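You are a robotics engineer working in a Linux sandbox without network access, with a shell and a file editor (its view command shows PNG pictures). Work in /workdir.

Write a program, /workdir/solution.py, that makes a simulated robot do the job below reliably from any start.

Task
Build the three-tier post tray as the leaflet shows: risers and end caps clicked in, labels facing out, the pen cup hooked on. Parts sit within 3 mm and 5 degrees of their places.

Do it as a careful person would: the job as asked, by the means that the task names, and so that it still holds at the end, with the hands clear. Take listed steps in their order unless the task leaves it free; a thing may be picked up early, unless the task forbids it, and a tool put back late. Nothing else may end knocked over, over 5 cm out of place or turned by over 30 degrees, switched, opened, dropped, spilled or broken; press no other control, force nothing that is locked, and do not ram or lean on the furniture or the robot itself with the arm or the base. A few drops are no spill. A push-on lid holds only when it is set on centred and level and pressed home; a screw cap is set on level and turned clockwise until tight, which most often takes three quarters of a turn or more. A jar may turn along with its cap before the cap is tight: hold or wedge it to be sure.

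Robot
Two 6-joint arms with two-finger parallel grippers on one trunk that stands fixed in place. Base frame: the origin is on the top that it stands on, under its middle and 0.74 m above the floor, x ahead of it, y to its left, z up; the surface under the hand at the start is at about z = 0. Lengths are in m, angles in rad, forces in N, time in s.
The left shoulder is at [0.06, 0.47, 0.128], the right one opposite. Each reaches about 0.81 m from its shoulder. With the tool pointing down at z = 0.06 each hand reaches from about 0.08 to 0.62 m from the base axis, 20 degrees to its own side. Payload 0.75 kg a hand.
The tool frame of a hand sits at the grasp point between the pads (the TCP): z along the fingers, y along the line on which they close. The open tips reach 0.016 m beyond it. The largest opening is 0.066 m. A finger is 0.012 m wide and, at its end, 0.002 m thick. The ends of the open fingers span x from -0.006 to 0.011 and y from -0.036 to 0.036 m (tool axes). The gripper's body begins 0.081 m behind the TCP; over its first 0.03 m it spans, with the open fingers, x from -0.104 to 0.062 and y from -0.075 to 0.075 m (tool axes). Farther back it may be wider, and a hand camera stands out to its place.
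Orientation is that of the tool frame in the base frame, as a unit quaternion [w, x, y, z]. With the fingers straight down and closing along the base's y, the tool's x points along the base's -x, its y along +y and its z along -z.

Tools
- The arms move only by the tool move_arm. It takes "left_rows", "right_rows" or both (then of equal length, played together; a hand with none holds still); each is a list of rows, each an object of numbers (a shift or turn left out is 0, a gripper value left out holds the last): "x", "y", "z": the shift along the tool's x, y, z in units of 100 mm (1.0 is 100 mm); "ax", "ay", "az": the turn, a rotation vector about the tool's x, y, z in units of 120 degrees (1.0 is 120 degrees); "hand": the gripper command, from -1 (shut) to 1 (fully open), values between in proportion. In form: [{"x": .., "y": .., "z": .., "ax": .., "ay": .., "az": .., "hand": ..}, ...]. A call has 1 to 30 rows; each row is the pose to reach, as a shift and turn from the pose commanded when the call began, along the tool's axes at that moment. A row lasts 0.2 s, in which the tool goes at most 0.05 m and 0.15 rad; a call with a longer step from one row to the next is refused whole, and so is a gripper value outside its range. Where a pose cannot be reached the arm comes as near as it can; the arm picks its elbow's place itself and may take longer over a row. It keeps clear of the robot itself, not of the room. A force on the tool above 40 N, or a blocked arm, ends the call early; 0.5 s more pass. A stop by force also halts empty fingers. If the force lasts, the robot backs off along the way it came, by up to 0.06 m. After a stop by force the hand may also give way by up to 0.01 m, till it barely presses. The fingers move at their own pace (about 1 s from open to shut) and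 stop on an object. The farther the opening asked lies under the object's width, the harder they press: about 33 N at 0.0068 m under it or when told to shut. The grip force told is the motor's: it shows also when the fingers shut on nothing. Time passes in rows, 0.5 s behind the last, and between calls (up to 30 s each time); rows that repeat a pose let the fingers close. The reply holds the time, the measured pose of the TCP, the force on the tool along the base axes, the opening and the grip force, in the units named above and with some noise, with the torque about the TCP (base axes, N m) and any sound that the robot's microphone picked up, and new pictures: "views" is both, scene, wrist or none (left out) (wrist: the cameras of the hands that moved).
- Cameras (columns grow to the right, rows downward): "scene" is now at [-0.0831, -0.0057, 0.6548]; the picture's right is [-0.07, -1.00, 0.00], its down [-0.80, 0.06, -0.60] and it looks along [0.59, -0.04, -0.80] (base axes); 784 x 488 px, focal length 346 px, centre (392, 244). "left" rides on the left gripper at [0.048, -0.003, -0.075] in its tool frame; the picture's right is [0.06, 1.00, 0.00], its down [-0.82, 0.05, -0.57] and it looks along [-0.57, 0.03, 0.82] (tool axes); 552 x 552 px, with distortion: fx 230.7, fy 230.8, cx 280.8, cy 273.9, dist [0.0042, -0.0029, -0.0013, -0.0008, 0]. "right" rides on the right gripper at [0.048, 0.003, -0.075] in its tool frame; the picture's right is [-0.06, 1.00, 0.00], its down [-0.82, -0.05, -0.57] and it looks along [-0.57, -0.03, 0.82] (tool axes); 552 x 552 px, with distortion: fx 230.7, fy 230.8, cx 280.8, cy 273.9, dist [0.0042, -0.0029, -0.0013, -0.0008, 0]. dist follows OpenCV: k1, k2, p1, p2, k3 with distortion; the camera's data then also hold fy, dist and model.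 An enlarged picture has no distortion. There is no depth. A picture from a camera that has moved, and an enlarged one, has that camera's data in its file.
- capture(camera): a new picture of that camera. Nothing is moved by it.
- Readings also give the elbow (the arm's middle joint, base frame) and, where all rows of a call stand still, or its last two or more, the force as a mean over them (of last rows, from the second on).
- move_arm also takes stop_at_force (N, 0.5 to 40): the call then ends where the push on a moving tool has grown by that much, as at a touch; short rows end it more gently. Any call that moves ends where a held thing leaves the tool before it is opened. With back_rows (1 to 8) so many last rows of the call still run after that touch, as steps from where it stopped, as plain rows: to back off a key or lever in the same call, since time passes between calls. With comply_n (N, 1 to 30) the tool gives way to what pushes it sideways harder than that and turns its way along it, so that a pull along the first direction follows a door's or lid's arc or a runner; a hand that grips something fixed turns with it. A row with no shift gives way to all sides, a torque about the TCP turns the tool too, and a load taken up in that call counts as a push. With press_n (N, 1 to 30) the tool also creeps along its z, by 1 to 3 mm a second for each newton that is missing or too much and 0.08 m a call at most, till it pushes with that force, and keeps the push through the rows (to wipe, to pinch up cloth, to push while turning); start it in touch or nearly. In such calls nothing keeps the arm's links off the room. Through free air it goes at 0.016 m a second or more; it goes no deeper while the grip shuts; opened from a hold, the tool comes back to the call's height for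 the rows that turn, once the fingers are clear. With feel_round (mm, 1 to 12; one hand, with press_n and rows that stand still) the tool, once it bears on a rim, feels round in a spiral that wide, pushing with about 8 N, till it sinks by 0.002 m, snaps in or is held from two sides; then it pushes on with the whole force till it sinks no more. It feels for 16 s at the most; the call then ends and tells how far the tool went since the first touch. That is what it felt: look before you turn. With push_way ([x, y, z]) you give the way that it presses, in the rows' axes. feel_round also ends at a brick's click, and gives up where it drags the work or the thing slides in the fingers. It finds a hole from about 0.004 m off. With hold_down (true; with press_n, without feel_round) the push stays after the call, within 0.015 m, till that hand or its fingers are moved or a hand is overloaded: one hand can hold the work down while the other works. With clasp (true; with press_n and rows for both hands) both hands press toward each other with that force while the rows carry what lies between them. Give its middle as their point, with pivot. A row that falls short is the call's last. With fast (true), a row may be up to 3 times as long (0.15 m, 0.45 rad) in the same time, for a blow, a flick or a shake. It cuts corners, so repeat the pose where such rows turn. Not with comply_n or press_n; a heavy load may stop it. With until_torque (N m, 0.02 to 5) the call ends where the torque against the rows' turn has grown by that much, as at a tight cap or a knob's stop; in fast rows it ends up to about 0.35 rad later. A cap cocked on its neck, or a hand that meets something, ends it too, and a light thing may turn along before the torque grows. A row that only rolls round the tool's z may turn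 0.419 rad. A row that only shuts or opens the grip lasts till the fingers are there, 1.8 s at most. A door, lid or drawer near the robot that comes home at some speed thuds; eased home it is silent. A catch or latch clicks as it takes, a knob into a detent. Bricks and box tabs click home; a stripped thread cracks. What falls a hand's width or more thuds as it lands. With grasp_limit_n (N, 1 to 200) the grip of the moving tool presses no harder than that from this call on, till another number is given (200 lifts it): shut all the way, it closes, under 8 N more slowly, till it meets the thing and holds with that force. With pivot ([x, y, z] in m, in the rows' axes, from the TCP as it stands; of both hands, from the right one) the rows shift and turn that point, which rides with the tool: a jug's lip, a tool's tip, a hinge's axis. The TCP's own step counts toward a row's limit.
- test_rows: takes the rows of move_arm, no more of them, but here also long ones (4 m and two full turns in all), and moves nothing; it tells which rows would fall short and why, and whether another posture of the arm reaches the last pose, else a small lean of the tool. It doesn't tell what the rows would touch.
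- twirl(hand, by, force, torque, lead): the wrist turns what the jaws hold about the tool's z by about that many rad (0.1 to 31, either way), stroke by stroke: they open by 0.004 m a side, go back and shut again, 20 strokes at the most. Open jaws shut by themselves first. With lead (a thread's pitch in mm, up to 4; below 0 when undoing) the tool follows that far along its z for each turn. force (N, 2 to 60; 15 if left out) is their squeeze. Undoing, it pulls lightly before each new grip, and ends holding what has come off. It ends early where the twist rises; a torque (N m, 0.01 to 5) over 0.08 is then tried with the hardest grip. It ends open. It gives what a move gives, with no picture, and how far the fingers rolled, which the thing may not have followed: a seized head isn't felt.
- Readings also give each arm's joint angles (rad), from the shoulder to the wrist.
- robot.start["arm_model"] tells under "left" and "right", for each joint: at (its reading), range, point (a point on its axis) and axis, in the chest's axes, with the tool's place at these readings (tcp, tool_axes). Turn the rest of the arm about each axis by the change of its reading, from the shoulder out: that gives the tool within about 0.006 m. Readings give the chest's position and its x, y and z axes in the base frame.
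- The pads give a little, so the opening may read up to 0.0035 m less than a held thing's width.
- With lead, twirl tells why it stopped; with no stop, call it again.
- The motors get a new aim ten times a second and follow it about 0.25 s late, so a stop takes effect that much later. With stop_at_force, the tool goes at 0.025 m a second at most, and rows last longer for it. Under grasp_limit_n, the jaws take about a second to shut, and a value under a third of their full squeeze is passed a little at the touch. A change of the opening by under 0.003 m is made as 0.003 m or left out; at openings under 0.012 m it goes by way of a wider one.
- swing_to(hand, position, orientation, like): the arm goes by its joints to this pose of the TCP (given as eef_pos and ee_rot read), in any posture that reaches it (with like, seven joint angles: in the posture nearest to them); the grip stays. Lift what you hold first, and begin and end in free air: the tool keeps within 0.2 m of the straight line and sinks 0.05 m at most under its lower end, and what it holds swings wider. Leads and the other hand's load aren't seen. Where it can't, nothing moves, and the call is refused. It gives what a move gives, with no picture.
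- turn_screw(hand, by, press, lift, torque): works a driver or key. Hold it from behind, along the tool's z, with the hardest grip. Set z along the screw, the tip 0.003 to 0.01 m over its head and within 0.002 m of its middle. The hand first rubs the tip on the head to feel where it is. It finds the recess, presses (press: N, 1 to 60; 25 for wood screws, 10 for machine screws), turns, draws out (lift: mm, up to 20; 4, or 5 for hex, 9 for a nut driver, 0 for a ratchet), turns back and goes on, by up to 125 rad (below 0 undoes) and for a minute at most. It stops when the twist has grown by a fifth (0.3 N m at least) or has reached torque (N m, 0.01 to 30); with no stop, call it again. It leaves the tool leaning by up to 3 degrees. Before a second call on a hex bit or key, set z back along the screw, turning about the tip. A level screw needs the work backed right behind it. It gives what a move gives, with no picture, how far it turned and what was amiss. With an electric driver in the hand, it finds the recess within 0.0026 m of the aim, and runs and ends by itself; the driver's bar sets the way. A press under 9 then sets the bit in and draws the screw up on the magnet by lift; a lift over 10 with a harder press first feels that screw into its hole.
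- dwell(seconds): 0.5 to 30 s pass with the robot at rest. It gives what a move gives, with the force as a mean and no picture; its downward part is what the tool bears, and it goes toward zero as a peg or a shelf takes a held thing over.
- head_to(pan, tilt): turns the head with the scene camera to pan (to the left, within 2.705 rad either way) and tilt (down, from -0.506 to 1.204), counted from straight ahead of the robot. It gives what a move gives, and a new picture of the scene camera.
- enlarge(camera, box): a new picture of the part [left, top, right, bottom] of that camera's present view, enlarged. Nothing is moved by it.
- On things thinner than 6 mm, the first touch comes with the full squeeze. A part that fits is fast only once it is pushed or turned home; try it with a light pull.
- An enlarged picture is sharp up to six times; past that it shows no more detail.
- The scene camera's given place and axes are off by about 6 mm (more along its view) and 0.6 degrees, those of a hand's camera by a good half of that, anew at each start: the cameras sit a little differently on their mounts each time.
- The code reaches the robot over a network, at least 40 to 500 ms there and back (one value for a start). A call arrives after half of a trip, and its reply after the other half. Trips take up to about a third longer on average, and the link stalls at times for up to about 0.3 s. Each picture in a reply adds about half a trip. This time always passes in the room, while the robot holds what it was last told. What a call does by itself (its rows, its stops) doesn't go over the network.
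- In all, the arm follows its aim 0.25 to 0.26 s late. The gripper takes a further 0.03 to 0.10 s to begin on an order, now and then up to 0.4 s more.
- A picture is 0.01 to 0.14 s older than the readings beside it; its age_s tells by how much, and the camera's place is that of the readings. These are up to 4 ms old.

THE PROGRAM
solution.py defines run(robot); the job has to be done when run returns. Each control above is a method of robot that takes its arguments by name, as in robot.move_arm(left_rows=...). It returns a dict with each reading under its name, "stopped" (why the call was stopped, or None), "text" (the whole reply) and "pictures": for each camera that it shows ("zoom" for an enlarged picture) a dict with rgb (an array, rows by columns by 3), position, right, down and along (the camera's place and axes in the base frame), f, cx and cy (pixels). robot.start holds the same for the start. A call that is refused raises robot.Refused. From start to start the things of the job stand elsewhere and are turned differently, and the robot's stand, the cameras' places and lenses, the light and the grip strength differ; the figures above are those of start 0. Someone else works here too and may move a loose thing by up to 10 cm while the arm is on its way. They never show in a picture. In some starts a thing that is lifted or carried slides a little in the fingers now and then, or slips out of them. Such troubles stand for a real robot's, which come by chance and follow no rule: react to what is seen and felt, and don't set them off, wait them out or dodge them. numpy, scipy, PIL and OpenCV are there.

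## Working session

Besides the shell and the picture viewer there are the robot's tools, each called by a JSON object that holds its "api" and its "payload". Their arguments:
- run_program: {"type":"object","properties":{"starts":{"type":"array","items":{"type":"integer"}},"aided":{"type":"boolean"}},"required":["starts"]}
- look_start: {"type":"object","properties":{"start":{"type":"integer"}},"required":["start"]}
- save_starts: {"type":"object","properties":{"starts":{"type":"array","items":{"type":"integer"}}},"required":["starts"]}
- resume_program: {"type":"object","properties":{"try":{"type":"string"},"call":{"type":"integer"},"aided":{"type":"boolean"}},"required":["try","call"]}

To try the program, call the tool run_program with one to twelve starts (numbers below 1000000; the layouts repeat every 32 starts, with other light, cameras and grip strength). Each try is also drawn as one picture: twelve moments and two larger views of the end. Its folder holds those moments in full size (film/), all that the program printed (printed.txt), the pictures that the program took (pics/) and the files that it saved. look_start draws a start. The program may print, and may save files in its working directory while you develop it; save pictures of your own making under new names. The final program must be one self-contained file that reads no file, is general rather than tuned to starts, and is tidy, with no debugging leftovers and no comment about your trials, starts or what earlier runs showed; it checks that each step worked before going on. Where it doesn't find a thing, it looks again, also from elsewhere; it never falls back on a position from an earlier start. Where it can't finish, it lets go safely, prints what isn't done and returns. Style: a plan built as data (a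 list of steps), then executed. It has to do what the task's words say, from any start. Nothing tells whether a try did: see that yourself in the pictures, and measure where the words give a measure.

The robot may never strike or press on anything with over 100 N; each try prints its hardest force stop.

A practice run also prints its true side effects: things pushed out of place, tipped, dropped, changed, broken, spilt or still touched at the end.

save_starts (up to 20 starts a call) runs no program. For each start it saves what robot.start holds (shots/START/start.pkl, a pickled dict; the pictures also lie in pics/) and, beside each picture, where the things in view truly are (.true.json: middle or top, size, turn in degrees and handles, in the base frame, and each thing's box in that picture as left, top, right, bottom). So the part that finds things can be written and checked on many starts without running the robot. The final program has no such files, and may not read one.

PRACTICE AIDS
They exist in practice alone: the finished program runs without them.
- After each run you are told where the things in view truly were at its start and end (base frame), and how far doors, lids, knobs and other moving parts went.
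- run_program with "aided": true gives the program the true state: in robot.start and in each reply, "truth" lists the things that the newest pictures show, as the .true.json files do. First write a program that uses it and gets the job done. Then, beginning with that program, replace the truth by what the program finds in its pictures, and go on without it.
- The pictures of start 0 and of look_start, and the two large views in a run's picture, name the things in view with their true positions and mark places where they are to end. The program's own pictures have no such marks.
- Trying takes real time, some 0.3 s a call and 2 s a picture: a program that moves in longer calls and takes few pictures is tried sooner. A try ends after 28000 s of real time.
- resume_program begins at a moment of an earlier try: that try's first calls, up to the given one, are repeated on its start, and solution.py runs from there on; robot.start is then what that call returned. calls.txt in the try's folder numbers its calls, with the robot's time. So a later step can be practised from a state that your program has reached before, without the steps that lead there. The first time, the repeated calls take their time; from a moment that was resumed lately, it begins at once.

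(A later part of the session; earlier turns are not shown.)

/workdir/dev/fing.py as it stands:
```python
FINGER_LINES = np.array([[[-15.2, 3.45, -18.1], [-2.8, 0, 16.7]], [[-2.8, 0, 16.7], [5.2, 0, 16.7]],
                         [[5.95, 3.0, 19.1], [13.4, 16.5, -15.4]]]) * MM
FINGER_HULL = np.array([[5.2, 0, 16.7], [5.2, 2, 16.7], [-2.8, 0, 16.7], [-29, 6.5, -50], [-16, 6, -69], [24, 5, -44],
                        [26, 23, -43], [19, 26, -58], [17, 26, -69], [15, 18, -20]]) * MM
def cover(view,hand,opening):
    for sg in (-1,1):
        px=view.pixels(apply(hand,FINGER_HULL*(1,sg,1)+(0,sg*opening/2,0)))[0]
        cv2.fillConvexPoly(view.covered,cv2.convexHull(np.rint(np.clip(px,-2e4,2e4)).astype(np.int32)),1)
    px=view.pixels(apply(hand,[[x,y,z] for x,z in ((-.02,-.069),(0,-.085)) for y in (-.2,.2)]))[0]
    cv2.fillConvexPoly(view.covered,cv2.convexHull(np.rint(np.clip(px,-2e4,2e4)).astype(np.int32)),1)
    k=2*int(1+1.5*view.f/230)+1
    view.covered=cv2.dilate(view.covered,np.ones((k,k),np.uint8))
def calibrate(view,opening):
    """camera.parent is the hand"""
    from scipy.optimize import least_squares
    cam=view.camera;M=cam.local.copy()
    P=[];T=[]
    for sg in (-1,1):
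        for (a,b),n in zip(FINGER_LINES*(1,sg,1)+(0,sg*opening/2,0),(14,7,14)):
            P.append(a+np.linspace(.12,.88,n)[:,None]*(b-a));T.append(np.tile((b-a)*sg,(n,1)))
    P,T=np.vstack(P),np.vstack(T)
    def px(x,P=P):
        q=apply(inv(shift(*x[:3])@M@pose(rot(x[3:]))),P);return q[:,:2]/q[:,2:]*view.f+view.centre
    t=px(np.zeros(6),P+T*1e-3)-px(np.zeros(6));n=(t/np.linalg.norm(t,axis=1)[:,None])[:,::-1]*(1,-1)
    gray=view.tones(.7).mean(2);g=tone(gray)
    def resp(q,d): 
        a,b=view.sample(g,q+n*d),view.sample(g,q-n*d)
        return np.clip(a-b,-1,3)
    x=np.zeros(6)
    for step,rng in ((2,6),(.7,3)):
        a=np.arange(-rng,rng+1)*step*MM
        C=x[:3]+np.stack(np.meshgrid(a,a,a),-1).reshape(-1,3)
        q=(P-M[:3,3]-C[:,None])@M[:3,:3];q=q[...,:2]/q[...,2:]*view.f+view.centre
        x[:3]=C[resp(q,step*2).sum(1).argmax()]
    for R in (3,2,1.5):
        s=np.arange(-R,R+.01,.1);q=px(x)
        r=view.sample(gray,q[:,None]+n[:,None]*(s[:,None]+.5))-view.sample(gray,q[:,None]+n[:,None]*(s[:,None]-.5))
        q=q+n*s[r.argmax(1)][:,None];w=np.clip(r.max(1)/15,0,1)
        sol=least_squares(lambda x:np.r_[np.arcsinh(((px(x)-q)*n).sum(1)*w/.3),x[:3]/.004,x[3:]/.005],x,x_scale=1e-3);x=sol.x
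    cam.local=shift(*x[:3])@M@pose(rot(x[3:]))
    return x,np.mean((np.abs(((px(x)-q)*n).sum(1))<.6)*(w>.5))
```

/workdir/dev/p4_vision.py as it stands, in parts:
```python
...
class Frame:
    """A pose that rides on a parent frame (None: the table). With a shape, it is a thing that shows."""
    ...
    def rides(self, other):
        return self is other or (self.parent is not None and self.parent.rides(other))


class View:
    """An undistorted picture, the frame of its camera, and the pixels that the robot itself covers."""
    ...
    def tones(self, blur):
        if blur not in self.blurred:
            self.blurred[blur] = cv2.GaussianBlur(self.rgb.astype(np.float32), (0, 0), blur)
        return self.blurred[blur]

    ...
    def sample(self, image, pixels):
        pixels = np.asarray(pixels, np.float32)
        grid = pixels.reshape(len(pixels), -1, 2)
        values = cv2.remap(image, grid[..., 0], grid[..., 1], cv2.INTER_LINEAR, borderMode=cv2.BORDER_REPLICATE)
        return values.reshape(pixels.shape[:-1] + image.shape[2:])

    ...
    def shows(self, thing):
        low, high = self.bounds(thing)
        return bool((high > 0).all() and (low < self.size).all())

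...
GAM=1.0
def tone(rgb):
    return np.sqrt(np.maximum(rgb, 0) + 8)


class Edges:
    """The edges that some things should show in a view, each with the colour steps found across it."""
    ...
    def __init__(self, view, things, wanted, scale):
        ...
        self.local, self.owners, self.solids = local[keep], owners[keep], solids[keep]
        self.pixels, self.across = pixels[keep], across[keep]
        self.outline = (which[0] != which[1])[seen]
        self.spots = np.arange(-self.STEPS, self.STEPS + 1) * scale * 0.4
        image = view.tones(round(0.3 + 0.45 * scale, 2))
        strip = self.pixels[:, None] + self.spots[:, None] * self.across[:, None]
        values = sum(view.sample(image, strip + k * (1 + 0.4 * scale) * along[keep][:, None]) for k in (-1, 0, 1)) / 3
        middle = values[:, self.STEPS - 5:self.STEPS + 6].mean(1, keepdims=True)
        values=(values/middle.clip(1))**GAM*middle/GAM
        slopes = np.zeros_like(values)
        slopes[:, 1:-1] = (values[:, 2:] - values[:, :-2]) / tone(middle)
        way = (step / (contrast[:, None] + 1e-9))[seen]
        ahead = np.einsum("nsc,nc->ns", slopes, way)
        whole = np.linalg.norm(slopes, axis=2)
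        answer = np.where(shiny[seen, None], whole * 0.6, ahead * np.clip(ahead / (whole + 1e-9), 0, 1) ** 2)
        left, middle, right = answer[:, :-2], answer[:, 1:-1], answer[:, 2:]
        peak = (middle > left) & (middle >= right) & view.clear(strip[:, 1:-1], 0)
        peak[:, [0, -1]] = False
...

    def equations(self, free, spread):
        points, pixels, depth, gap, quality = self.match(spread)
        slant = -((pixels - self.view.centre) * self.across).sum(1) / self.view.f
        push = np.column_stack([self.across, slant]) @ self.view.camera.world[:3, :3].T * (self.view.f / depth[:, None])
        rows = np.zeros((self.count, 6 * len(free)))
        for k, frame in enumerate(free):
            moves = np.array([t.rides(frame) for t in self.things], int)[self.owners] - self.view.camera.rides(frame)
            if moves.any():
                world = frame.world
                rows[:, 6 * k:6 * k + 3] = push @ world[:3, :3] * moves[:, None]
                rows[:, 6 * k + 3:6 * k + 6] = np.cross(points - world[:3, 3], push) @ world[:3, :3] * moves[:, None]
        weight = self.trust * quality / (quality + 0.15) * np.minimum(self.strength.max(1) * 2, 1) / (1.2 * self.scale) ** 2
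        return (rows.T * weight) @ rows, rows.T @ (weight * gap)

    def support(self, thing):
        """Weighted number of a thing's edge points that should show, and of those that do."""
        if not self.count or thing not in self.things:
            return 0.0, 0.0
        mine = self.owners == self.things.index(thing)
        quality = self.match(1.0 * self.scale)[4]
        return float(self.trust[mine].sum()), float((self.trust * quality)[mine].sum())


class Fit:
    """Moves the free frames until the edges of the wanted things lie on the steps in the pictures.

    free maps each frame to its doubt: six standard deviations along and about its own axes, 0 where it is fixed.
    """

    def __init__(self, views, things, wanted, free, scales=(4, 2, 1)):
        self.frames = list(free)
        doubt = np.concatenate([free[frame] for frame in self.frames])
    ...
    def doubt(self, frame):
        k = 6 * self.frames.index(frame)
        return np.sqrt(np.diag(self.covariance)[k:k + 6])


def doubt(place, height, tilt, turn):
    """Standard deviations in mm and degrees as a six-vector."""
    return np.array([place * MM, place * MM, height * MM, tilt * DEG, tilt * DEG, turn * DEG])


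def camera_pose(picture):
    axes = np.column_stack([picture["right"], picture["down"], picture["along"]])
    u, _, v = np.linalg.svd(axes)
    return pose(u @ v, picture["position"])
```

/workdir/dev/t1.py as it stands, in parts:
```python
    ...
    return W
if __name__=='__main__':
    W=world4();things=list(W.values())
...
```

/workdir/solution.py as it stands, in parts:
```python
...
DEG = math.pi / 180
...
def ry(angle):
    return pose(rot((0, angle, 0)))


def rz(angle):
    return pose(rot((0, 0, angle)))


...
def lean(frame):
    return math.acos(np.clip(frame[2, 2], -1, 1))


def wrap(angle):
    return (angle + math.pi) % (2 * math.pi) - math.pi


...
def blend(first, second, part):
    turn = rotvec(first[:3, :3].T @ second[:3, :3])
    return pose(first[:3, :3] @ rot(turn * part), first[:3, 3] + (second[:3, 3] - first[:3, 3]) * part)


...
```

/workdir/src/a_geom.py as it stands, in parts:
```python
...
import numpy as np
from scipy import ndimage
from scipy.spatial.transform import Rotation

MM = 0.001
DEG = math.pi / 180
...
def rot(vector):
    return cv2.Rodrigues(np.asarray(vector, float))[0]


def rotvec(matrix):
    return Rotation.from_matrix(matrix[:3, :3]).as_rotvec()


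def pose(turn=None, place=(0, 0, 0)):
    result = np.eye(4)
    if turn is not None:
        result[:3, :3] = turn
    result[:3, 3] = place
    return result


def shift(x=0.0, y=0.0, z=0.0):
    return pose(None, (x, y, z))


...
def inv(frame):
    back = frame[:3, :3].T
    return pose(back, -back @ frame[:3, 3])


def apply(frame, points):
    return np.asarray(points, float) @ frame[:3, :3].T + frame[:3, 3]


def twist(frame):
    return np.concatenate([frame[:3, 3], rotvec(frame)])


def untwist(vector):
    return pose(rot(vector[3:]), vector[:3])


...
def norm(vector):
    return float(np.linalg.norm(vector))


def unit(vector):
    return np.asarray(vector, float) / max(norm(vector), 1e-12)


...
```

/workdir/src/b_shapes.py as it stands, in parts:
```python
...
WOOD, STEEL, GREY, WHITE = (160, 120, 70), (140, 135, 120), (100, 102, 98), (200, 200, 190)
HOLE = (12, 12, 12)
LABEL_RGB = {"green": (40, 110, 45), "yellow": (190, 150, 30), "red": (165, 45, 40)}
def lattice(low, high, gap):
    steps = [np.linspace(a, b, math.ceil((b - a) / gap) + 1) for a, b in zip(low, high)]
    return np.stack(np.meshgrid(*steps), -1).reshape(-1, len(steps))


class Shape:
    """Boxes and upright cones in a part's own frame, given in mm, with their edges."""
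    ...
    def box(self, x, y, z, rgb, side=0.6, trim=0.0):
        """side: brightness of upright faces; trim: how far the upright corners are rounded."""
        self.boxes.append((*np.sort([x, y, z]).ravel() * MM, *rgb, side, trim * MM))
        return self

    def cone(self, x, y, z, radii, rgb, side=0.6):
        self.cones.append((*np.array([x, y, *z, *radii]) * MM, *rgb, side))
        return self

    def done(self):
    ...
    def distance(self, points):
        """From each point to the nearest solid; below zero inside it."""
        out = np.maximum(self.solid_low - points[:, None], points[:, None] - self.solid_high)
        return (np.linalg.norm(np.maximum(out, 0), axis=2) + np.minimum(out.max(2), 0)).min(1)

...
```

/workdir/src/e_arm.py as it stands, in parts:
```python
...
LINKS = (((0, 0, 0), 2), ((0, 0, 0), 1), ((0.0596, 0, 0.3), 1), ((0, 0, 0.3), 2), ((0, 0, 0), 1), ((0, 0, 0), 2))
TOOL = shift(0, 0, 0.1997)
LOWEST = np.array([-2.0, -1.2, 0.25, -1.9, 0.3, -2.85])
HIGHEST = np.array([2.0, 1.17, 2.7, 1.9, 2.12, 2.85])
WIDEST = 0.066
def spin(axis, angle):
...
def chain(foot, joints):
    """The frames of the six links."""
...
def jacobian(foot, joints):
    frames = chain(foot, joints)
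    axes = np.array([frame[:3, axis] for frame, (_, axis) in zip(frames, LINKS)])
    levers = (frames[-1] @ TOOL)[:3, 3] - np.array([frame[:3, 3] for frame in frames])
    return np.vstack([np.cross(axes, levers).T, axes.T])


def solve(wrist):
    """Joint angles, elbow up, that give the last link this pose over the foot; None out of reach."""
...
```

```bash
cd /workdir; cat > src/c_parts.py <<'E'

# ---------------------------------------------------------------- the parts of the kit

BOSSES = ((122, -62), (122, 62), (-122, 62), (-122, -62))
TRAY_HEIGHT, RISER_LENGTH, PEG_LENGTH, FOOT_HEIGHT, RACK_HEIGHT = 32, 56, 11, 3, 16
RACK_HOLES = [(x, 112.5 - 45 * k) for x in (24, -24) for k in range(6)]
STAND_SLOTS, GUIDES = (-15.5, 15.5), (-37, 37)


def tray_shape(rgb, foot=0, guides=()):
    """Origin under the middle of the floor; the low front wall is at -y."""
    shape = Shape().box((-113, 113), (-80, 80), (0, 3), np.array(rgb) * 0.9, 0.67)
    shape.box((-113, 113), (-80, -77), (3, 22), rgb).box((-113, 113), (77, 80), (3, TRAY_HEIGHT), rgb)
    for side in (-1, 1):
        shape.box((side * 110, side * 113), (-77, 77), (3, TRAY_HEIGHT), rgb)
    for x, y in BOSSES:
        shape.cone(x, y, (-foot, TRAY_HEIGHT), (10, 10), rgb)
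        shape.cone(x, y, (TRAY_HEIGHT, TRAY_HEIGHT + 0.02), (4.6, 4.6), HOLE)
    for x in guides:
        for side in (-1, 1):
            shape.box((x + side * 3.5, x + side * 5), (71, 77), (3, TRAY_HEIGHT), rgb)
            shape.box((x + side * 3.5, x + side * 5), (-77, -71), (3, 22), rgb)
    return shape.done()


def riser_shape():
    """Origin in the middle, axis along z."""
    half = RISER_LENGTH / 2
    shape = Shape().cone(0, 0, (-half, half), (8, 8), STEEL)
    shape.cone(0, 0, (half, half + 8), (3.8, 3.8), STEEL).cone(0, 0, (half + 8, half + PEG_LENGTH), (3.8, 1.5), STEEL)
    shape.cone(0, 0, (-half - 8, -half), (3.8, 3.8), STEEL)
    return shape.cone(0, 0, (-half - PEG_LENGTH, -half - 8), (1.5, 3.8), STEEL).done()


def cap_shape():
    """Origin where the peg leaves the head."""
    shape = Shape().cone(0, 0, (0, 10.5), (10, 10), SOOT).cone(0, 0, (10.5, 15.5), (10, 7), SOOT)
    return shape.cone(0, 0, (-8, 0), (3.8, 3.8), SOOT).cone(0, 0, (-PEG_LENGTH, -8), (1.5, 3.8), SOOT).done()


def label_shape(rgb):
    """Origin under the middle of its slot; the text is at -y."""
    shape = Shape().box((-27, 27), (-4, 4), (13, 28), rgb)
    return shape.box((-27, 27), (-4, -2), (0, 13), rgb).box((-27, 27), (2, 4), (0, 13), rgb).done()


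def divider_shape():
    return Shape().box((-1.5, 1.5), (-76, 76), (0, 44), WHITE, 0.55).done()


def cup_shape():
    """Origin under the middle of its body; the hook is at -x."""
    shape = Shape().box((-19.3, 19.3), (-23.5, 23.5), (0, 2), HOLE)
    for a in (-1, 1):
        shape.box((a * 19.3, a * 21.3), (-23, 23), (0, 70), GREY, trim=0.1)
        shape.box((-19, 19), (a * 23.5, a * 25.5), (0, 70), GREY, trim=0.1)
        for b in (-1, 1):
            shape.cone(a * 19.2, b * 23.4, (0, 69.9), (2.1, 2.1), GREY)
    shape.box((-30.3, -21.3), (-18, 18), (67.4, 70), GREY)
    return shape.box((-30.3, -27.3), (-18, 18), (51.5, 70), GREY).done()


def rack_shape():
    return Shape().box((-40, 40), (-130, 130), (0, RACK_HEIGHT), WOOD).done()


def stand_shape():
    """Origin between the two slots for the dividers."""
    shape = Shape().box((-59.4, 25.6), (-130, 130), (0, 5), WOOD).box((-48.3, -44.9), (-125, 125), (5, 28.5), WOOD)
    for x in STAND_SLOTS:
        for side in (-1, 1):
            shape.box((x + side * 1.8, x + side * 5.9), (-60, 60), (5, 18.4), WOOD)
    return shape.done()
E
sed -i 's/^HOLE = (12, 12, 12)/HOLE, SOOT = (12, 12, 12), (40, 40, 38)/' src/b_shapes.py
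python3 - <<'E'
s=open('/workdir/dev/p4_vision.py').read()
a=s.index('    def equations(self, free');b=s.index('    def support(self, thing)')
s=s[:a]+'''    def equations(self, spread):
        """For each thing, the normal equations of its small motion against the camera, in the table's axes."""
        points, pixels, depth, gap, quality = self.match(spread)
        slant = -((pixels - self.view.centre) * self.across).sum(1) / self.view.f
        push = np.column_stack([self.across, slant]) @ self.view.camera.world[:3, :3].T * (self.view.f / depth[:, None])
        rows = np.hstack([push, np.cross(points, push)])
        weight = self.trust * quality / (quality + 0.15) * np.minimum(self.strength.max(1) * 2, 1) / self.scale ** 2
        for number in np.unique(self.owners):
            mine = self.owners == number
            weighted = rows[mine].T * weight[mine]
            matrix = weighted @ rows[mine]
            soften = np.linalg.inv(np.eye(6) + matrix * doubt(0.12, 0.12, 0, 0) ** 2)
            yield self.things[number], soften @ matrix, soften @ weighted @ gap[mine]

'''+s[b:]
a=s.index('class Fit:');b=s.index('def doubt(place')
s=s[:a]+'''class World:
    """All frames, with the joint covariance of their small errors along and about their own axes."""

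    def __init__(self):
        self.frames, self.spread, self.edges = [], np.zeros((0, 0)), []

    @property
    def things(self):
        return [frame for frame in self.frames if frame.shape]

    def add(self, frame, unsure, axes=None):
        self.frames.append(frame)
        self.spread = np.pad(self.spread, (0, 6))
        self.loosen(frame, unsure, axes)
        return frame

    def slot(self, frame):
        first = 6 * self.frames.index(frame)
        return slice(first, first + 6)

    def loosen(self, frame, unsure, axes=None):
        """Adds doubt, given in the axes of a pose or else in those of the table."""
        turn = np.kron(np.eye(2), frame.world[:3, :3].T @ (np.eye(3) if axes is None else axes[:3, :3]))
        at = self.slot(frame)
        self.spread[at, at] += turn * unsure ** 2 @ turn.T

    def put(self, frame, place, parent, unsure, axes=None):
        frame.put(place, parent)
        self.spread[self.slot(frame)] = self.spread[:, self.slot(frame)] = 0
        self.loosen(frame, unsure, axes)

    def saved(self):
        return [(frame.local, frame.parent) for frame in self.frames], self.spread.copy()

    def restore(self, saved):
        for frame, state in zip(self.frames, saved[0]):
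            frame.local, frame.parent = state
        self.spread = saved[1].copy()

    def lever(self, frame):
        """How the errors of all frames move this one."""
        rows = np.zeros((6, len(self.spread)))
        while frame is not None:
            world, part = frame.world, rows[:, self.slot(frame)]
            part[:3, :3] = part[3:, 3:] = world[:3, :3]
            part[:3, 3:] = np.cross(world[:3, 3], world[:3, :3].T).T
            frame = frame.parent
        return rows

    def unsure(self, thing, other):
        """Largest standard deviation of a corner of the thing as seen from the other frame."""
        lever = self.lever(thing) - self.lever(other)
        spread = lever @ self.spread @ lever.T
        rows = np.array([np.hstack([np.eye(3), np.cross(corner, np.eye(3))])
                         for corner in apply(thing.world, thing.shape.corners)])
        return math.sqrt(max(np.einsum("kij,jl,kil->ki", rows, spread, rows).max(), 0))

    def fit(self, views, wanted, coarsest, scenery=None):
        """Moves the frames until the edges of the wanted things lie on the colour steps in the views."""
        starts, size = [frame.local for frame in self.frames], len(self.spread)
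        drift, spread, scenery = np.zeros(size), self.spread, scenery or self.things
        for scale in np.geomspace(max(coarsest, 1), 1, 2 + round(math.log(max(coarsest, 1), 2))):
            self.edges = [edges for edges in (Edges(view, scenery, wanted, scale) for view in views) if edges.count]
            if not self.edges:
                break
            levers = {frame: self.lever(frame) for frame in [*wanted, *(view.camera for view in views)]}
            for width in (2.5, 1.7, 1.2, 0.9, 0.8):
                parts = [(levers[thing] - levers[edges.view.camera], matrix, pull)
                         for edges in self.edges for thing, matrix, pull in edges.equations(width * scale)]
                lever = np.vstack([part[0] for part in parts])
                matrix, pull = block_diag(*(part[1] for part in parts)), np.concatenate([part[2] for part in parts])
                cross = self.spread @ lever.T
                gain = np.linalg.solve(np.eye(len(pull)) + lever @ cross @ matrix, cross.T).T
                drift = gain @ (pull + matrix @ (lever @ drift))
                for frame, start, part in zip(self.frames, starts, drift.reshape(-1, 6)):
                    frame.local = start @ untwist(part) if part.any() else start
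            spread = self.spread - gain @ matrix @ cross.T
        self.spread = (spread + spread.T) / 2

    def support(self, *things):
        """After a fit: how many edge points of these things should show, and the share of them that does."""
        due, met = np.sum([(0, 0)] + [edges.support(thing) for edges in self.edges for thing in things], axis=0)
        return due, met / max(due, 1e-9)


'''+s[b:]
s=s.replace('GAM=1.0\n','').replace('        values=(values/middle.clip(1))**GAM*middle/GAM\n','        values = values ** 2 / (2 * middle.clip(1))\n')
open('/workdir/src/d_vision.py','w').write(s)
s=open('/workdir/src/a_geom.py').read()
s=s.replace('from scipy import ndimage\n','from scipy import ndimage\nfrom scipy.linalg import block_diag\nfrom scipy.optimize import least_squares\n')
open('/workdir/src/a_geom.py','w').write(s)
E
python3 - <<'E'
s=open('/workdir/src/e_arm.py').read()
s+='''

FINGER_LINES = np.array([[[-15.2, 3.45, -18.1], [-2.8, 0, 16.7]], [[-2.8, 0, 16.7], [5.2, 0, 16.7]],
                         [[5.95, 3.0, 19.1], [13.4, 16.5, -15.4]]]) * MM
FINGER_HULL = np.array([[5.2, 0, 16.7], [5.2, 2, 16.7], [-2.8, 0, 16.7], [-29, 6.5, -50], [-16, 6, -69], [24, 5, -44],
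                        [26, 23, -43], [19, 26, -58], [17, 26, -69], [15, 18, -20]]) * MM
FINGER_CUTS = np.array([[-69, -17, 18, 6, 26], [-46, -28, 26, 5, 23], [-17, -15, 14, 2, 16], [16.5, -3, 5.2, 0, 2]]) * MM
FINGER_DOTS = np.array([(x, y, z) for z in np.array([16.5, 10, 3, -5, -14, -24, -35, -46, -58, -69]) * MM
                        for cut in [[np.interp(z, FINGER_CUTS[:, 0], column) for column in FINGER_CUTS.T[1:]]]
                        for x in np.linspace(*cut[:2], 3) for y in cut[2:]])
PALM_BOXES = np.array([[[-104, -28, -125], [62, 28, -81]], [[-30, -75, -115], [30, 75, -81]],
                       [[36, -24, -95], [64, 24, -64]]]) * MM
PALM_DOTS = np.vstack([lattice(low + 0.012, high - 0.012, 0.022) for low, high in PALM_BOXES])
LIMBS = ((0, (0, 0, -0.09), (0, 0, 0), 0.07), (1, (0, 0, 0), (0, 0, 0.29), 0.05), (2, (0, 0, 0), (0, 0, 0.15), 0.05),
         (3, (0, 0, -0.12), (0, 0, 0), 0.045), (5, (0, 0, 0.03), (0, 0, 0.07), 0.05))
STIFFNESS = np.array([43.0, 200.0, 210.0, 15.0, 56.0, 10.0])
PLAY = np.array([0.005, 0.009, 0.007, 0.003, 0.003, 0.004])
PARKED = np.array([0.0, -0.6, 1.75, 0.0, 1.9, 0.0])


def fingers(points, opening):
    return [points * (1, side, 1) + (0, side * opening / 2, 0) for side in (-1, 1)]


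class Stopped(Exception):
    """A step went wrong and has to be begun anew."""


class Arm:
    """One arm: its readings, where its links truly are, and its moves."""

    def __init__(self, robot, world, side):
        self.robot, self.world, self.side = robot, world, side
        sign = 1 if side == "right" else -1
        self.signs = np.array([sign, 1, 1, sign, 1, sign])
        self.mount = shift(*np.add(robot.start["chest position"], (0.06, -sign * 0.47, 0)))
        self.joints, self.links, self.held = np.zeros(6), [], None
        self.foot = frame = world.add(Frame(side + " foot", self.mount), doubt(1.5, 1.5, 0.1, 0.1))
        for (offset, axis), unsure in zip(LINKS, (0.015, 0.012, 0.012, 0.03, 0.03, 0.04)):
            frame = Frame(side + " link", shift(*offset), frame)
            self.links.append(world.add(frame, np.eye(6)[3 + axis] * unsure, frame.world))
        self.hand = world.add(Frame(side + " hand", TOOL, frame), doubt(1.5, 1.5, 0.4, 0.4))
        self.read(robot.start)
        self.lens = inv(self.nominal(self.joints)) @ camera_pose(robot.start["pictures"][side])
        self.camera = world.add(Frame(side + " camera", self.lens, self.hand), np.zeros(6))
        self.aim, self.trim, self.anchored = self.joints, np.zeros(6), False

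    def nominal(self, joints):
        return chain(self.mount, joints)[-1] @ TOOL

    @property
    def offsets(self):
        """True joint angles less the readings."""
        turns = [rotvec(link.local @ spin(axis, -angle))[axis]
                 for link, (_, axis), angle in zip(self.links, LINKS, self.joints)]
        return np.array(turns)

    def read(self, reply):
        joints = np.delete(reply[self.side + "_joint angles"], 2) * self.signs
        w, x, y, z = reply[self.side + "_ee_rot"]
        tool = self.nominal(joints)
        miss = np.concatenate([reply[self.side + "_eef_pos"] - tool[:3, 3],
                               rotvec(Rotation.from_quat([x, y, z, w]).as_matrix() @ tool[:3, :3].T)])
        weight = np.repeat([5, 0.6], 3)
        rows = jacobian(self.mount, joints) * weight[:, None]
        joints = joints + np.linalg.solve(rows.T @ rows + np.eye(6), rows.T @ (miss * weight))
        travel = min(norm(joints - self.joints), 0.5)
        for link, (_, axis), change, slack in zip(self.links, LINKS, joints - self.joints, (1, 1, 1, 2, 2, 2)):
            link.local = link.local @ spin(axis, change)
            if travel > 0.002:
                self.world.loosen(link, np.eye(6)[3 + axis] * slack * (0.001 + 0.004 * travel ** 0.5), link.world)
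        self.joints, self.opening = joints, reply[self.side + "_opening"]
        self.force, self.squeeze = np.array(reply[self.side + "_force"]), reply[self.side + "_grip_force"]
        self.known_offsets = None

    def reach(self, tool, spare=0.0):
        """The readings at which the hand truly has this pose; None outside the joints' range less the spare."""
        joints = solve(inv(self.foot.local) @ tool @ inv(self.hand.local))
        if joints is not None:
            joints = joints - self.offsets
            if (joints > LOWEST + spare).all() and (joints < HIGHEST - spare).all():
                return joints
        return None

    def balls(self, joints, opening):
        """The hand's true pose at these readings, and centres and radii of balls that fill the arm."""
        frames = chain(self.foot.local, joints + self.offsets)
        tool = frames[-1] @ self.hand.local
        parts = [(apply(tool, np.vstack(fingers(FINGER_DOTS, opening))), 0.0), (apply(tool, PALM_DOTS), 0.018)]
        parts += [(apply(frames[link], np.linspace(a, b, 2 + int(norm(np.subtract(a, b)) / 0.04))), radius)
                  for link, a, b, radius in LIMBS[1:]]
        return tool, np.vstack([p for p, _ in parts]), np.concatenate([np.full(len(p), r) for p, r in parts])

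    def cover(self, view):
        """Marks the pixels that this arm may hide."""
        hand, own = self.hand.world, view.camera is self.camera
        hulls = [apply(hand, hull) for hull in fingers(FINGER_HULL, self.opening)]
        if own:
            hulls.append(apply(hand, [[x, y, z] for x, z in ((-0.02, -0.069), (0, -0.085)) for y in (-0.2, 0.2)]))
        else:
            hulls += [apply(hand, lattice(low, high, 1)) for low, high in PALM_BOXES]
            ball = np.array([unit(way) for way in lattice((-1, -1, -1), (1, 1, 1), 1)])
            hulls += [np.vstack([apply(self.links[link].world, end + ball * radius) for end in (a, b)])
                      for link, a, b, radius in LIMBS]
            hulls.append(apply(self.foot.world, ball * (0.11, 0.11, 0.03) - (0, 0, 0.1)))
        mask = np.zeros_like(view.covered)
        for hull in hulls:
            pixels, depth = view.pixels(hull)
            if own or depth.min() > 0.02:
                cv2.fillConvexPoly(mask, cv2.convexHull(np.rint(np.clip(pixels, -2e4, 2e4)).astype(np.int32)), 1)
        width = 2 * int(1 + view.f * (0.0065 if own else 0.004)) + 1
        view.covered |= cv2.dilate(mask, np.ones((width, width), np.uint8))

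    def find_fingers(self, view):
        """Sets the camera's place on the hand by the outline of the open fingers; tells how well that matched."""
        points, tangents = [], []
        for side, lines in zip((-1, 1), fingers(FINGER_LINES, self.opening)):
            for (a, b), count in zip(lines, (14, 7, 14)):
                points.append(a + np.linspace(0.12, 0.88, count)[:, None] * (b - a))
                tangents.append(np.tile((b - a) * side, (count, 1)))
        points, tangents = np.vstack(points), np.vstack(tangents)

        def placed(change):
            return shift(*change[:3]) @ self.lens @ pose(rot(change[3:]))

        def pixels(change, places=points):
            local = apply(inv(placed(change)), places)
            return local[..., :2] / local[..., 2:] * view.f + view.centre

        change, grey = np.zeros(6), view.tones(0.7).mean(2)
        along = pixels(change, points + tangents * 0.001) - pixels(change)
        across = (along / np.linalg.norm(along, axis=1)[:, None])[:, ::-1] * (1, -1)
        for step, count in ((2, 6), (0.7, 3)):
            tries = lattice(*(np.full(3, k * count * step * MM) for k in (-1, 1)), step * MM * 1.001)
            at = pixels(change, points - tries[:, None])
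            rise = view.sample(tone(grey), at + across * step * 2) - view.sample(tone(grey), at - across * step * 2)
            change[:3] += tries[np.clip(rise, -1, 3).sum(1).argmax()]
        for width in (3, 2, 1.5):
            spots = np.arange(-width, width + 0.01, 0.1)[:, None]
            strip = pixels(change)[:, None] + across[:, None] * spots
            rise = view.sample(grey, strip + across[:, None] / 2) - view.sample(grey, strip - across[:, None] / 2)
            found, weight = strip[np.arange(len(strip)), rise.argmax(1)], np.clip(rise.max(1) / 15, 0, 1)
            change = least_squares(lambda x: np.concatenate([
                np.arcsinh(((pixels(x) - found) * across).sum(1) * weight / 0.3), x[:3] / 0.004, x[3:] / 0.005]),
                change, x_scale=0.001).x
        match = np.mean((np.abs(((pixels(change) - found) * across).sum(1)) < 0.6) & (weight > 0.5))
        return match, placed(change)

    def rows(self, aims):
        """Joint aims through the given ones, close enough to each other for one row each."""
        result, last = [], self.aim
        for aim in aims:
            ways = [self.nominal(joints) for joints in np.linspace(last, aim, 7)]
            steps = np.array([twist(inv(a) @ b) for a, b in zip(ways, ways[1:])])
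            longest = max(np.linalg.norm(steps[:, :3], axis=1).max() / 0.042,
                          np.linalg.norm(steps[:, 3:], axis=1).max() / 0.135)
            result += list(np.linspace(last, aim, 2 + int(6 * longest))[1:])
            last = aim
        return result
'''
open('/workdir/src/e_arm.py','w').write(s)
E
```

```text
(no output)
```

```bash
cd /workdir; python3 - <<'E'
s=open('src/e_arm.py').read()
s=s.replace('''    @property
    def offsets(self):
        """True joint angles less the readings."""
        turns = [rotvec(link.local @ spin(axis, -angle))[axis]
                 for link, (_, axis), angle in zip(self.links, LINKS, self.joints)]
        return np.array(turns)
''','''    @property
    def offsets(self):
        """True joint angles less the readings."""
        angles = [math.atan2(link.local[(axis + 2) % 3, (axis + 1) % 3], link.local[(axis + 1) % 3, (axis + 1) % 3])
                  for link, (_, axis) in zip(self.links, LINKS)]
        return wrap(angles - self.joints)
''').replace("        self.known_offsets = None\n","")
s=s.replace('''        self.aim, self.trim, self.anchored = self.joints, np.zeros(6), False
''','''        self.aim, self.trim, self.anchored = self.joints, np.array([0, -0.012, -0.008, 0, 0, 0]), False
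''')
s+='''
    def call(self, name, **arguments):
        reply = getattr(self.robot, name)(**arguments)
        self.read(reply)
        return reply

    def anchor(self):
        """Makes the commanded pose known again. Rows are given from it, and a stop changes it."""
        tool = self.nominal(self.joints + self.trim)
        x, y, z, w = Rotation.from_matrix(tool[:3, :3]).as_quat()
        self.aim, self.anchored = self.joints + self.trim, True
        try:
            self.call("swing_to", hand=self.side, position=tool[:3, 3].tolist(), orientation=[w, x, y, z],
                      like=np.insert(self.joints * self.signs, 2, 0).tolist())
        except self.robot.Refused:
            self.aim = self.joints

    def play(self, aims, opening=None, **options):
        """Runs through joint aims; returns the text of the replies."""
        aims, text = self.rows(aims), ""
        for first in range(0, len(aims), 30):
            start, rows = inv(self.nominal(self.aim)), []
            for aim in aims[first:first + 30]:
                step = twist(start @ self.nominal(aim)) / np.repeat([0.1, 120 * DEG], 3)
                rows.append(dict(zip(("x", "y", "z", "ax", "ay", "az"), step.tolist())))
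                if opening is not None:
                    rows[-1]["hand"] = float(np.clip(2 * opening / WIDEST - 1, -1, 1))
            reply = self.call("move_arm", **{self.side + "_rows": rows}, **options)
            self.aim, text = aim, text + reply["text"]
            if reply["stopped"]:
                self.aim, self.anchored = self.joints, False
                raise Stopped(f"the {self.side} arm stopped: {reply['stopped']}")
        return text

    def follow(self, path, opening=None, learn=0.8):
        """Runs through joint readings, aiming past each joint's play, and learns from where the arm comes to rest."""
        aims, way = [], np.clip((self.aim - self.joints - self.trim) / PLAY, -1, 1)
        for last, joints in zip([self.joints, *path], path):
            moves = np.abs(joints - last) > 0.2 * PLAY
            way = np.where(moves, np.sign(joints - last), way * 0.5)
            aims.append(joints + self.trim + way * PLAY)
        text = self.play(aims + aims[-1:], opening)
        self.trim = np.clip(self.trim + learn * (path[-1] - self.joints), -0.05, 0.05)
        return text

    def line(self, tool, gap=0.012):
        """Joint readings along the straight way to a true pose of the hand."""
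        start = self.hand.world
        count = 1 + int(norm(tool[:3, 3] - start[:3, 3]) / gap)
        path = [self.reach(blend(start, tool, (k + 1) / count), -0.03) for k in range(count)]
        if any(joints is None for joints in path):
            raise Stopped(f"the {self.side} arm cannot reach that far")
        return path

    def move(self, tool, opening=None, learn=0.6, gap=0.012):
        return self.follow(self.line(tool, gap), opening, learn)

    def grip(self, opening):
        self.play([self.aim] * 3, opening)

    def loaded(self, joints, force, point=None):
        """The aim at which the arm, held at these readings, presses with this force at a point."""
        lever = np.zeros(3) if point is None else point - self.hand.world[:3, 3]
        torques = jacobian(self.mount, joints).T @ np.concatenate([force, np.cross(lever, force)])
        return joints + self.trim + torques / STIFFNESS
'''
open('src/e_arm.py','w').write(s)
E
cat > src/f_cell.py <<'E'

# ---------------------------------------------------------------- both arms, the cameras and the room

class Cell:
    """The robot with what it knows of the table: looks, and moves clear of everything."""

    def __init__(self, robot):
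        self.robot, self.world = robot, World()
        self.arms = [Arm(robot, self.world, side) for side in ("left", "right")]
        self.head = self.world.add(Frame("head", camera_pose(robot.start["pictures"]["scene"])), np.zeros(6))
        self.eye = self.world.add(Frame("eye", np.eye(4), self.head), doubt(7, 7, 0.7, 0.7))
        room = Shape().box((-150, 60), (-60, 60), (0, 30), GREY).box((-150, 35), (-35, 35), (0, 700), GREY)
        for side in (-1, 1):
            room.box((-50, 165), (side * 365, side * 575), (0, 25), GREY)
            room.box((-20, 135), (side * 395, side * 545), (0, 170), GREY)
        self.fixtures = [Frame("robot", np.eye(4), None, room.done())]
        self.overview = None

    def other(self, arm):
        return self.arms[1 - self.arms.index(arm)]

    def view(self, picture, camera):
        view = View(picture, camera)
        for arm in self.arms:
            arm.cover(view)
        return view

    def capture(self, arm=None):
        name = arm.side if arm else "scene"
        reply = self.robot.capture(camera=name)
        for each in self.arms:
            if each.side + "_eef_pos" in reply:
                each.read(reply)
        if not arm:
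            self.head.local = camera_pose(reply["pictures"][name])
        view = self.view(reply["pictures"][name], arm.camera if arm else self.eye)
        if not arm:
            self.overview = view
        return view

    def enlarge(self, view, points, most=5.0):
        """A closer picture, from the camera of the view, that holds these points."""
        pixels = np.clip(view.pixels(points)[0], 0, view.size)
        zoom = np.clip((view.size / (np.ptp(pixels, axis=0) + 16)).min(), 1.01, most)
        size = np.rint(view.size / zoom)
        corner = np.clip(np.rint((pixels.min(0) + pixels.max(0) - size) / 2), 0, view.size - size)
        name = next((arm.side for arm in self.arms if arm.camera is view.camera), "scene")
        reply = self.robot.enlarge(camera=name, box=[int(k) for k in (*corner, *(corner + size))])
        return self.view(reply["pictures"]["zoom"], view.camera)

    def fit(self, views, focus):
        """Fits all that shows, leaving out what does not match; tells the share of matched edges of each focus."""
        world = self.world
        wanted = [thing for thing in world.things if any(view.shows(thing) for view in views)]
        for thing in wanted:
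            world.loosen(thing, doubt(0.1, 0.05, 0.03, 0.03) * (1 if thing.parent is None else 0.3))
        coarsest = 1.0
        for view in views:
            for thing in focus:
                depth = view.pixels(apply(thing.world, thing.shape.middle))[1]
                coarsest = max(coarsest, 0.45 * world.unsure(thing, view.camera) * view.f / max(depth, 0.06))
        saved = world.saved()
        world.fit(views, wanted, min(coarsest, 12))
        support = {thing: world.support(thing) for thing in wanted}
        matched = [thing for thing, (due, share) in support.items() if share > 0.15 or due < 8]
        if len(matched) < len(wanted):
            world.restore(saved)
            world.fit(views, matched, min(coarsest, 12))
        return [support.get(thing, (0, 0)) for thing in focus]

    def look(self, arm, *focus):
        return self.fit([self.capture(arm)], focus)

    def watch(self, *focus):
        corners = np.vstack([apply(thing.world, thing.shape.corners) for thing in focus])
        return self.fit([self.enlarge(self.overview, corners)], focus)

    def clearance(self, arm, joints, opening, held=None, skip=()):
        """Least gap between the arm, with a held (shape, pose in the hand), and all things but the skipped ones."""
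        tool, centres, radii = arm.balls(joints, opening)
        limbs = len(centres) - len(FINGER_DOTS) * 2 - len(PALM_DOTS)
        own = np.arange(len(centres)) >= len(centres) - limbs
        if held:
            dots = apply(tool @ held[1], held[0].dots)
            centres, radii = np.vstack([centres, dots]), np.append(radii, np.zeros(len(dots)))
            own = np.append(own, np.zeros(len(dots), bool))
        least = min((centres[:, 2] - radii).min(), 0.05)
        for thing in self.world.things + self.fixtures:
            if thing in skip or thing.rides(arm.hand):
                continue
            local, shape = apply(inv(thing.world), centres), thing.shape
            near = np.maximum(shape.least - local, local - shape.most).max(1) - radii < least
            if thing is self.fixtures[0]:
                near &= ~own
            if near.any():
                least = min(least, (shape.distance(local[near]) - radii[near]).min())
        other = self.other(arm)
        _, others, sizes = other.balls(other.joints, other.opening)
        gaps = np.linalg.norm(centres[::3, None] - others[::3], axis=2) - radii[::3, None] - sizes[::3]
        return min(least, gaps.min() - 0.03)

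    def route(self, arm, goal, opening):
        """Joint readings of a free way to the goal, by way of raised postures where needed."""
        held = arm.held and (arm.held.shape, arm.held.local)

        def gap(joints):
            return self.clearance(arm, joints, opening, held)

        def raised(joints, by):
            result = joints + by * np.array([0, -1, 0.2, 0, 0.8, 0])
            return np.clip(result, np.minimum(LOWEST, joints), np.maximum(HIGHEST, joints))

        def free(first, second):
            count = 2 + int(np.abs((second - first) * (0.7, 0.7, 0.5, 0.2, 0.25, 0.2)).sum() / 0.025)
            for joints in np.linspace(first, second, count + 1)[1:-1]:
                need = min([0.022] + [0.7 * room + 0.05 * norm(joints - end) for end, room in ends])
                if gap(joints) < need:
                    return False
            return True

        ends = [(joints, gap(joints)) for joints in (arm.joints, goal)]
        lifts = (0, 0.12, 0.25, 0.45, 0.7)
        firsts = [by for by in lifts if by == 0 or free(arm.joints, raised(arm.joints, by))]
        lasts = [by for by in lifts if by == 0 or free(raised(goal, by), goal)]
        for a, b in sorted(((a, b) for a in firsts for b in lasts), key=sum):
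            if free(raised(arm.joints, a), raised(goal, b)):
                return [raised(arm.joints, a)] * (a > 0) + [raised(goal, b)] * (b > 0) + [goal]
        first, last = raised(arm.joints, firsts[-1]), raised(goal, lasts[-1])
        if free(first, PARKED) and free(PARKED, last):
            return [first, PARKED, last, goal]
        raise Stopped(f"no free way for the {arm.side} arm")

    def travel(self, arm, goal, opening=None):
        other = self.other(arm)
        if np.abs(other.joints - PARKED)[:3].max() > 0.1 and goal is not PARKED:
            self.travel(other, PARKED)
        if not arm.anchored:
            arm.anchor()
        arm.follow(self.route(arm, goal, max(arm.opening, opening or 0)), opening)
E
cat > dev/devtools.py <<'E'

# ---------------------------------------------------------------- DEV
import pickle,time,os
from PIL import Image
np.set_printoptions(precision=2,suppress=True,linewidth=220)
U6=np.repeat([1e3,1/DEG],3)
class Rec:
    def __init__(s,r): s.r=r;s.start=r.start;s.Refused=r.Refused;s.log=[];s.n=0;s.t=0
    def __getattr__(s,name):
        def f(**kw):
            rep=getattr(s.r,name)(**kw);s.n+=1;s.t=rep.get('t',s.t)
            d={k:v for k,v in rep.items() if k not in('pictures','arm_model')}
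            d['pictures']={c:{k:v for k,v in p.items() if k!='rgb'} for c,p in (rep.get('pictures') or {}).items()}
            s.log.append((name,kw,d))
            x=[l for l in rep['text'].split('\n') if not l.startswith(('left_','right_','chest','head pan','t:','left joints','right joints'))]
            if x and name in('move_arm','swing_to','dwell'): print('   #%d t=%.0f'%(s.n,s.t),' | '.join(x)[:300])
            return rep
        return f
    def save(s): pickle.dump(s.log,open('log.pkl','wb'))
NOV=[0]
def overlay(view,world,tag='',up=1):
    E=Edges(view,world.things,world.things,1)
    im=cv2.resize(view.rgb,None,fx=up,fy=up,interpolation=cv2.INTER_CUBIC)
    im=(255*(im/255.)**0.7).astype('u1')
    cov=cv2.resize(view.covered,None,fx=up,fy=up,interpolation=cv2.INTER_NEAREST)
    im[cv2.morphologyEx(cov,cv2.MORPH_GRADIENT,np.ones((2,2),'u1'))>0]=(200,0,200)
    if E.count:
        for p,k in zip(E.pixels,E.match(1)[4]):
            cv2.circle(im,tuple(np.rint(((p+.5)*up-.5)*16).astype(int)),14,(0,255,0) if k>0.3 else (255,0,0),-1,cv2.LINE_AA,4)
    cv2.putText(im,tag,(4,14),0,.5,(255,255,0),1,cv2.LINE_AA)
    return im
_fit=Cell.fit
def fit_dbg(self,views,focus):
    r=_fit(self,views,focus)
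    n=getattr(self.robot,'n',0)
    for k,v in enumerate(views):
        Image.fromarray(overlay(v,self.world,'%d %s'%(n,' '.join('%s %d/%.2f'%(f.name,*x) for f,x in zip(focus,r))))).save('ov%04d_%d.jpg'%(n,k),quality=88)
    return r
Cell.fit=fit_dbg
def at(x,y,z,a): return shift(x,y,z)@rz(a*DEG)
def world4(w):
    W={}
    def add(n,T,s,parent=None,shiny=False,d=doubt(3,.2,.1,1.5)): W[n]=w.add(Frame(n,T,parent,s,shiny),d)
    add('black',at(.309,.106,.003,-4),tray_shape(BLACK,3))
    add('blue',at(.416,.369,0,-92),tray_shape(BLUE))
    add('orange',at(.504,-.324,0,-78),tray_shape(ORANGE,0,GUIDES))
    add('rack',at(.259,.3605,0,0),rack_shape())
    for i,(x,y) in enumerate(RACK_HOLES):
        add('r%d'%i,shift(x*MM,y*MM,.016+.028*(i<8)),riser_shape() if i<8 else cap_shape(),W['rack'],i<8,doubt(.5,.2,1,0))
    add('stand',at(.2735,-.25,0,0),stand_shape())
    for i in (-1,1): add('d%d'%i,shift(i*.0155,0,.005),divider_shape(),W['stand'],d=doubt(1,.2,1,.5))
    for c,p in dict(green=(.334,-.117,0,-153),yellow=(.16,-.115,0,82),red=(.195,-.334,0,69)).items(): add(c,at(*p),label_shape(LABEL_RGB[c]))
    add('cup',at(.557,-.042,0,84)@shift(.004,0,0),cup_shape())
    return W
def down(p,az=0,tilt=0): return shift(*p)@rz(az)@ry(math.pi-tilt)
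E
cat > dev/x3.py <<'E'
def settle(arm,goal,tol=.8*MM,n=6,point=(0,0,0)):
    for i in range(n):
        e=apply(arm.hand.world,point)-apply(goal,point)
        if norm(e[:2])<tol and abs(e[2])<2.5*tol and norm(rotvec(inv(goal)@arm.hand.world))<.015: break
        arm.move(goal)
    e=apply(arm.hand.world,point)-apply(goal,point);print('   settle',i,e*1e3)
def run(robot):
    robot=Rec(robot)
    try: main(robot)
    finally: robot.save()
def main(robot):
    c=Cell(robot);L,R=c.arms;W=world4(c.world);w=c.world
    for a in c.arms: c.travel(a,PARKED,WIDEST)
    print(c.fit([c.capture()],[W['black'],W['blue']]))
    print(c.watch(W['black'],W['rack']),c.watch(W['stand'],W['orange']))
    for a in c.arms:
        m,T=a.find_fingers(c.capture(a));print('fingers',m,twist(inv(a.lens)@T)*U6);a.camera.local=T
    def riser(name,k,tilt,off=(0,0)):
        r=W[name];G=shift(0,0,.016)@ry(math.pi-tilt)
        p=r.world[:3,3];az=math.atan2(p[1]-.47,p[0]-.06)
        r.put(shift(*p)@rz(az),W['rack'])
        c.travel(L,L.reach(shift(0,0,.05)@r.world@G),.036)
        print('hover',c.look(L,r,W['rack']),L.offsets*1e3)
        settle(L,shift(0,0,.025)@r.world@G,1.2*MM);print(c.look(L,r))
        settle(L,r.world@G,1.2*MM,3);print(c.look(L,r),twist(inv(L.hand.world)@r.world@G)*U6)
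        L.grip(0);print('grip',L.opening,L.squeeze)
        T=inv(L.hand.world)@r.world;w.put(r,r.world,L.hand,doubt(1,1,1.5,1.5));L.held=r
        L.move(shift(0,0,.05)@L.hand.world);print(c.look(L,r),twist(inv(G)@inv(r.local))*U6,L.opening)
        x,y=BOSSES[k]
        def goal(h,off=(0,0)):
            p=apply(W['black'].world,np.array([x+off[0],y+off[1],60+h])*MM);az=math.atan2(p[1]-.47,p[0]-.06)
            return shift(*p)@rz(az)@inv(r.local)
        tip=apply(r.local,(0,0,-.039))
        c.travel(L,L.reach(goal(40)));print(c.look(L,r,W['black']))
        settle(L,goal(16),1.5*MM,point=tip);v=c.capture(L);print(c.fit([v],[r,W['black']]))
        e=lambda:(apply(inv(W['black'].world),apply(r.world,(0,0,-.039)))*1e3-(x,y,21),lean(r.world)/DEG)
        print(e());print(c.fit([c.enlarge(v,apply(r.world,[(.02,.02,-.05),(-.02,-.02,0)]),3)],[r]),e())
        print(c.watch(W['black'],r),e())
        settle(L,goal(13,off),point=tip)
        for h in (10,7,4,0,-4):
            L.move(goal(h,off),learn=.3 if h>7 else 0);print(h,e(),L.force)
        print(c.look(L,r),e())
        q=L.reach(goal(0))
        for F in (5,10,15,20,25,30):
            t=L.play([L.loaded(q,np.array([0,0,-F]))]*2);print('F',F,e(),L.force,L.opening)
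            if 'click' in t: break
        L.play([L.joints+L.trim]*2);print(c.look(L,r),e())
        L.grip(.036);w.put(r,r.world,W['black'],doubt(1,2,1.5,0));L.held=None;w.loosen(W['black'],doubt(2,0,0,.5))
        L.move(shift(0,0,.05)@L.hand.world);print(c.look(L,r),e())
    riser('r5',3,.3)
    riser('r4',0,.5)
    riser('r3',1,.5,(2,0))
    riser('r2',2,.3,(0,3))
    c.travel(L,PARKED);c.watch(W['black'],W['r4'],W['r2'])
E
cat > build.sh <<'E'
#!/bin/bash
# usage: build.sh [dev files...]
cd /workdir; cat src/[a-z]_*.py "$@" > solution.py; python3 -c "import ast;ast.parse(open('solution.py').read())"
E
chmod +x build.sh; ./build.sh dev/devtools.py dev/x3.py
cat > dev/fake.py <<'E'
"""crude offline stand-in for the robot: ideal arm, start pictures only; catches crashes"""
import pickle,sys,numpy as np,runpy,os
os.makedirs('/tmp/fk',exist_ok=True)
M=runpy.run_path('/workdir/solution.py');globals().update({k:v for k,v in M.items() if not k.startswith('__')})
class Fake:
    class Refused(Exception): pass
    def __init__(s,n):
        s.start=pickle.load(open(f'/workdir/shots/{n}/start.pkl','rb'));s.r=dict(s.start);s.T={}
        for h in('left','right'):
            w,x,y,z=s.r[h+'_ee_rot'];s.T[h]=pose(Rotation.from_quat([x,y,z,w]).as_matrix(),s.r[h+'_eef_pos'])
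    def rep(s):
        for h,g in(('left',-1),('right',1)):
            T=s.T[h];q=solve(inv(shift(.06,-g*.47,.1282))@T@inv(TOOL))*[g,1,1,g,1,g]
            x,y,z,w=Rotation.from_matrix(T[:3,:3]).as_quat()
            s.r.update({h+'_eef_pos':list(T[:3,3]),h+'_ee_rot':[w,x,y,z],h+'_joint angles':list(np.insert(q,2,0))})
        s.r['text']='t: 0';return dict(s.r)
    def move_arm(s,**k):
        for h in s.T:
            if h+'_rows' in k:
                last=np.eye(4);assert len(k[h+'_rows'])<=30
                for r in k[h+'_rows']:
                    D=untwist(np.array([r[a] for a in('x','y','z','ax','ay','az')])*np.repeat([.1,120*DEG],3))
                    d=twist(inv(last)@D);assert norm(d[:3])<=.05 and norm(d[3:])<=.15,d;last=D
                    if 'hand' in r: s.r[h+'_opening']=(r['hand']+1)*.033
                s.T[h]=s.T[h]@D
        return s.rep()
    def swing_to(s,hand,position,orientation,like):
        w,x,y,z=orientation;s.T[hand]=pose(Rotation.from_quat([x,y,z,w]).as_matrix(),position);return s.rep()
    def blank(s,c):
        p=dict(s.start['pictures'][c]);p['rgb']=p['rgb']*0+150;return p
    def capture(s,camera): r=s.rep();r['pictures']={camera:s.blank(camera)};return r
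    def enlarge(s,camera,box): return dict(text='',pictures={'zoom':s.blank(camera)})
    def head_to(s,pan,tilt): return s.capture('scene')
    def dwell(s,seconds): return s.rep()
if __name__=='__main__':
    os.chdir('/tmp/fk');M['run'](Fake(int(sys.argv[1])))
E
time python3 dev/fake.py 4 2>&1 | tail -20
```

```text
   settle 5 [-1.17 -4.84  7.13]
[(np.float64(6.960000000000003), np.float64(0.0)), (np.float64(97.09460447886914), np.float64(0.0))]
(array([-0.83, -4.91, 23.13]), 1.0745088810230226)
[(np.float64(6.960000000000003), np.float64(0.0))] (array([-0.83, -4.91, 23.13]), 1.0745088810230226)
[(np.float64(80.69465404760214), np.float64(0.0)), (np.float64(1.2000000000000002), np.float64(0.0))] (array([-0.83, -4.91, 23.13]), 1.0745088810230226)
   settle 5 [-1.09 -4.91  7.06]
10 (array([0.57, 8.16, 3.07]), 1.0714414420626432) [-0.2  0.  -0.1]
7 (array([ 0.23, -1.85, 12.28]), 1.092469569655189) [-0.2  0.  -0.1]
4 (array([ 0.36,  6.68, -0.84]), 0.7498834396460081) [-0.2  0.  -0.1]
0 (array([-1.46,  1.39,  0.18]), 0.18949101683377745) [-0.2  0.  -0.1]
-4 (array([ 0.28,  6.78, -8.8 ]), 0.7496444616552367) [-0.2  0.  -0.1]
[(np.float64(6.960000000000002), np.float64(0.0))] (array([ 0.28,  6.78, -8.8 ]), 0.7496444616552367)
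F 5 (array([-2.32,  4.45, -5.02]), 1.1536846560190652) [-0.2  0.  -0.1] 0.0
F 10 (array([-4.69,  8.97, -9.92]), 2.3072391065269864) [-0.2  0.  -0.1] 0.0
F 15 (array([ -7.09,  13.56, -14.69]), 3.4607975959830855) [-0.2  0.  -0.1] 0.0
F 20 (array([ -9.52,  18.22, -19.35]), 4.614360182551304) [-0.2  0.  -0.1] 0.0
F 25 (array([-11.99,  22.94, -23.88]), 5.767926925663601) [-0.2  0.  -0.1] 0.0
F 30 (array([-14.49,  27.72, -28.3 ]), 6.9214978848760085) [-0.2  0.  -0.1] 0.0
[(np.float64(7.360000000000002), np.float64(0.0))] (array([-14.5 ,  27.71, -28.3 ]), 6.922078641351549)
[(np.float64(14.320000000000002), np.float64(0.0))] (array([-14.5 ,  27.71, -28.3 ]), 6.922078641351549)
real	0m21.829s
user	0m31.851s
sys	0m0.549s
```

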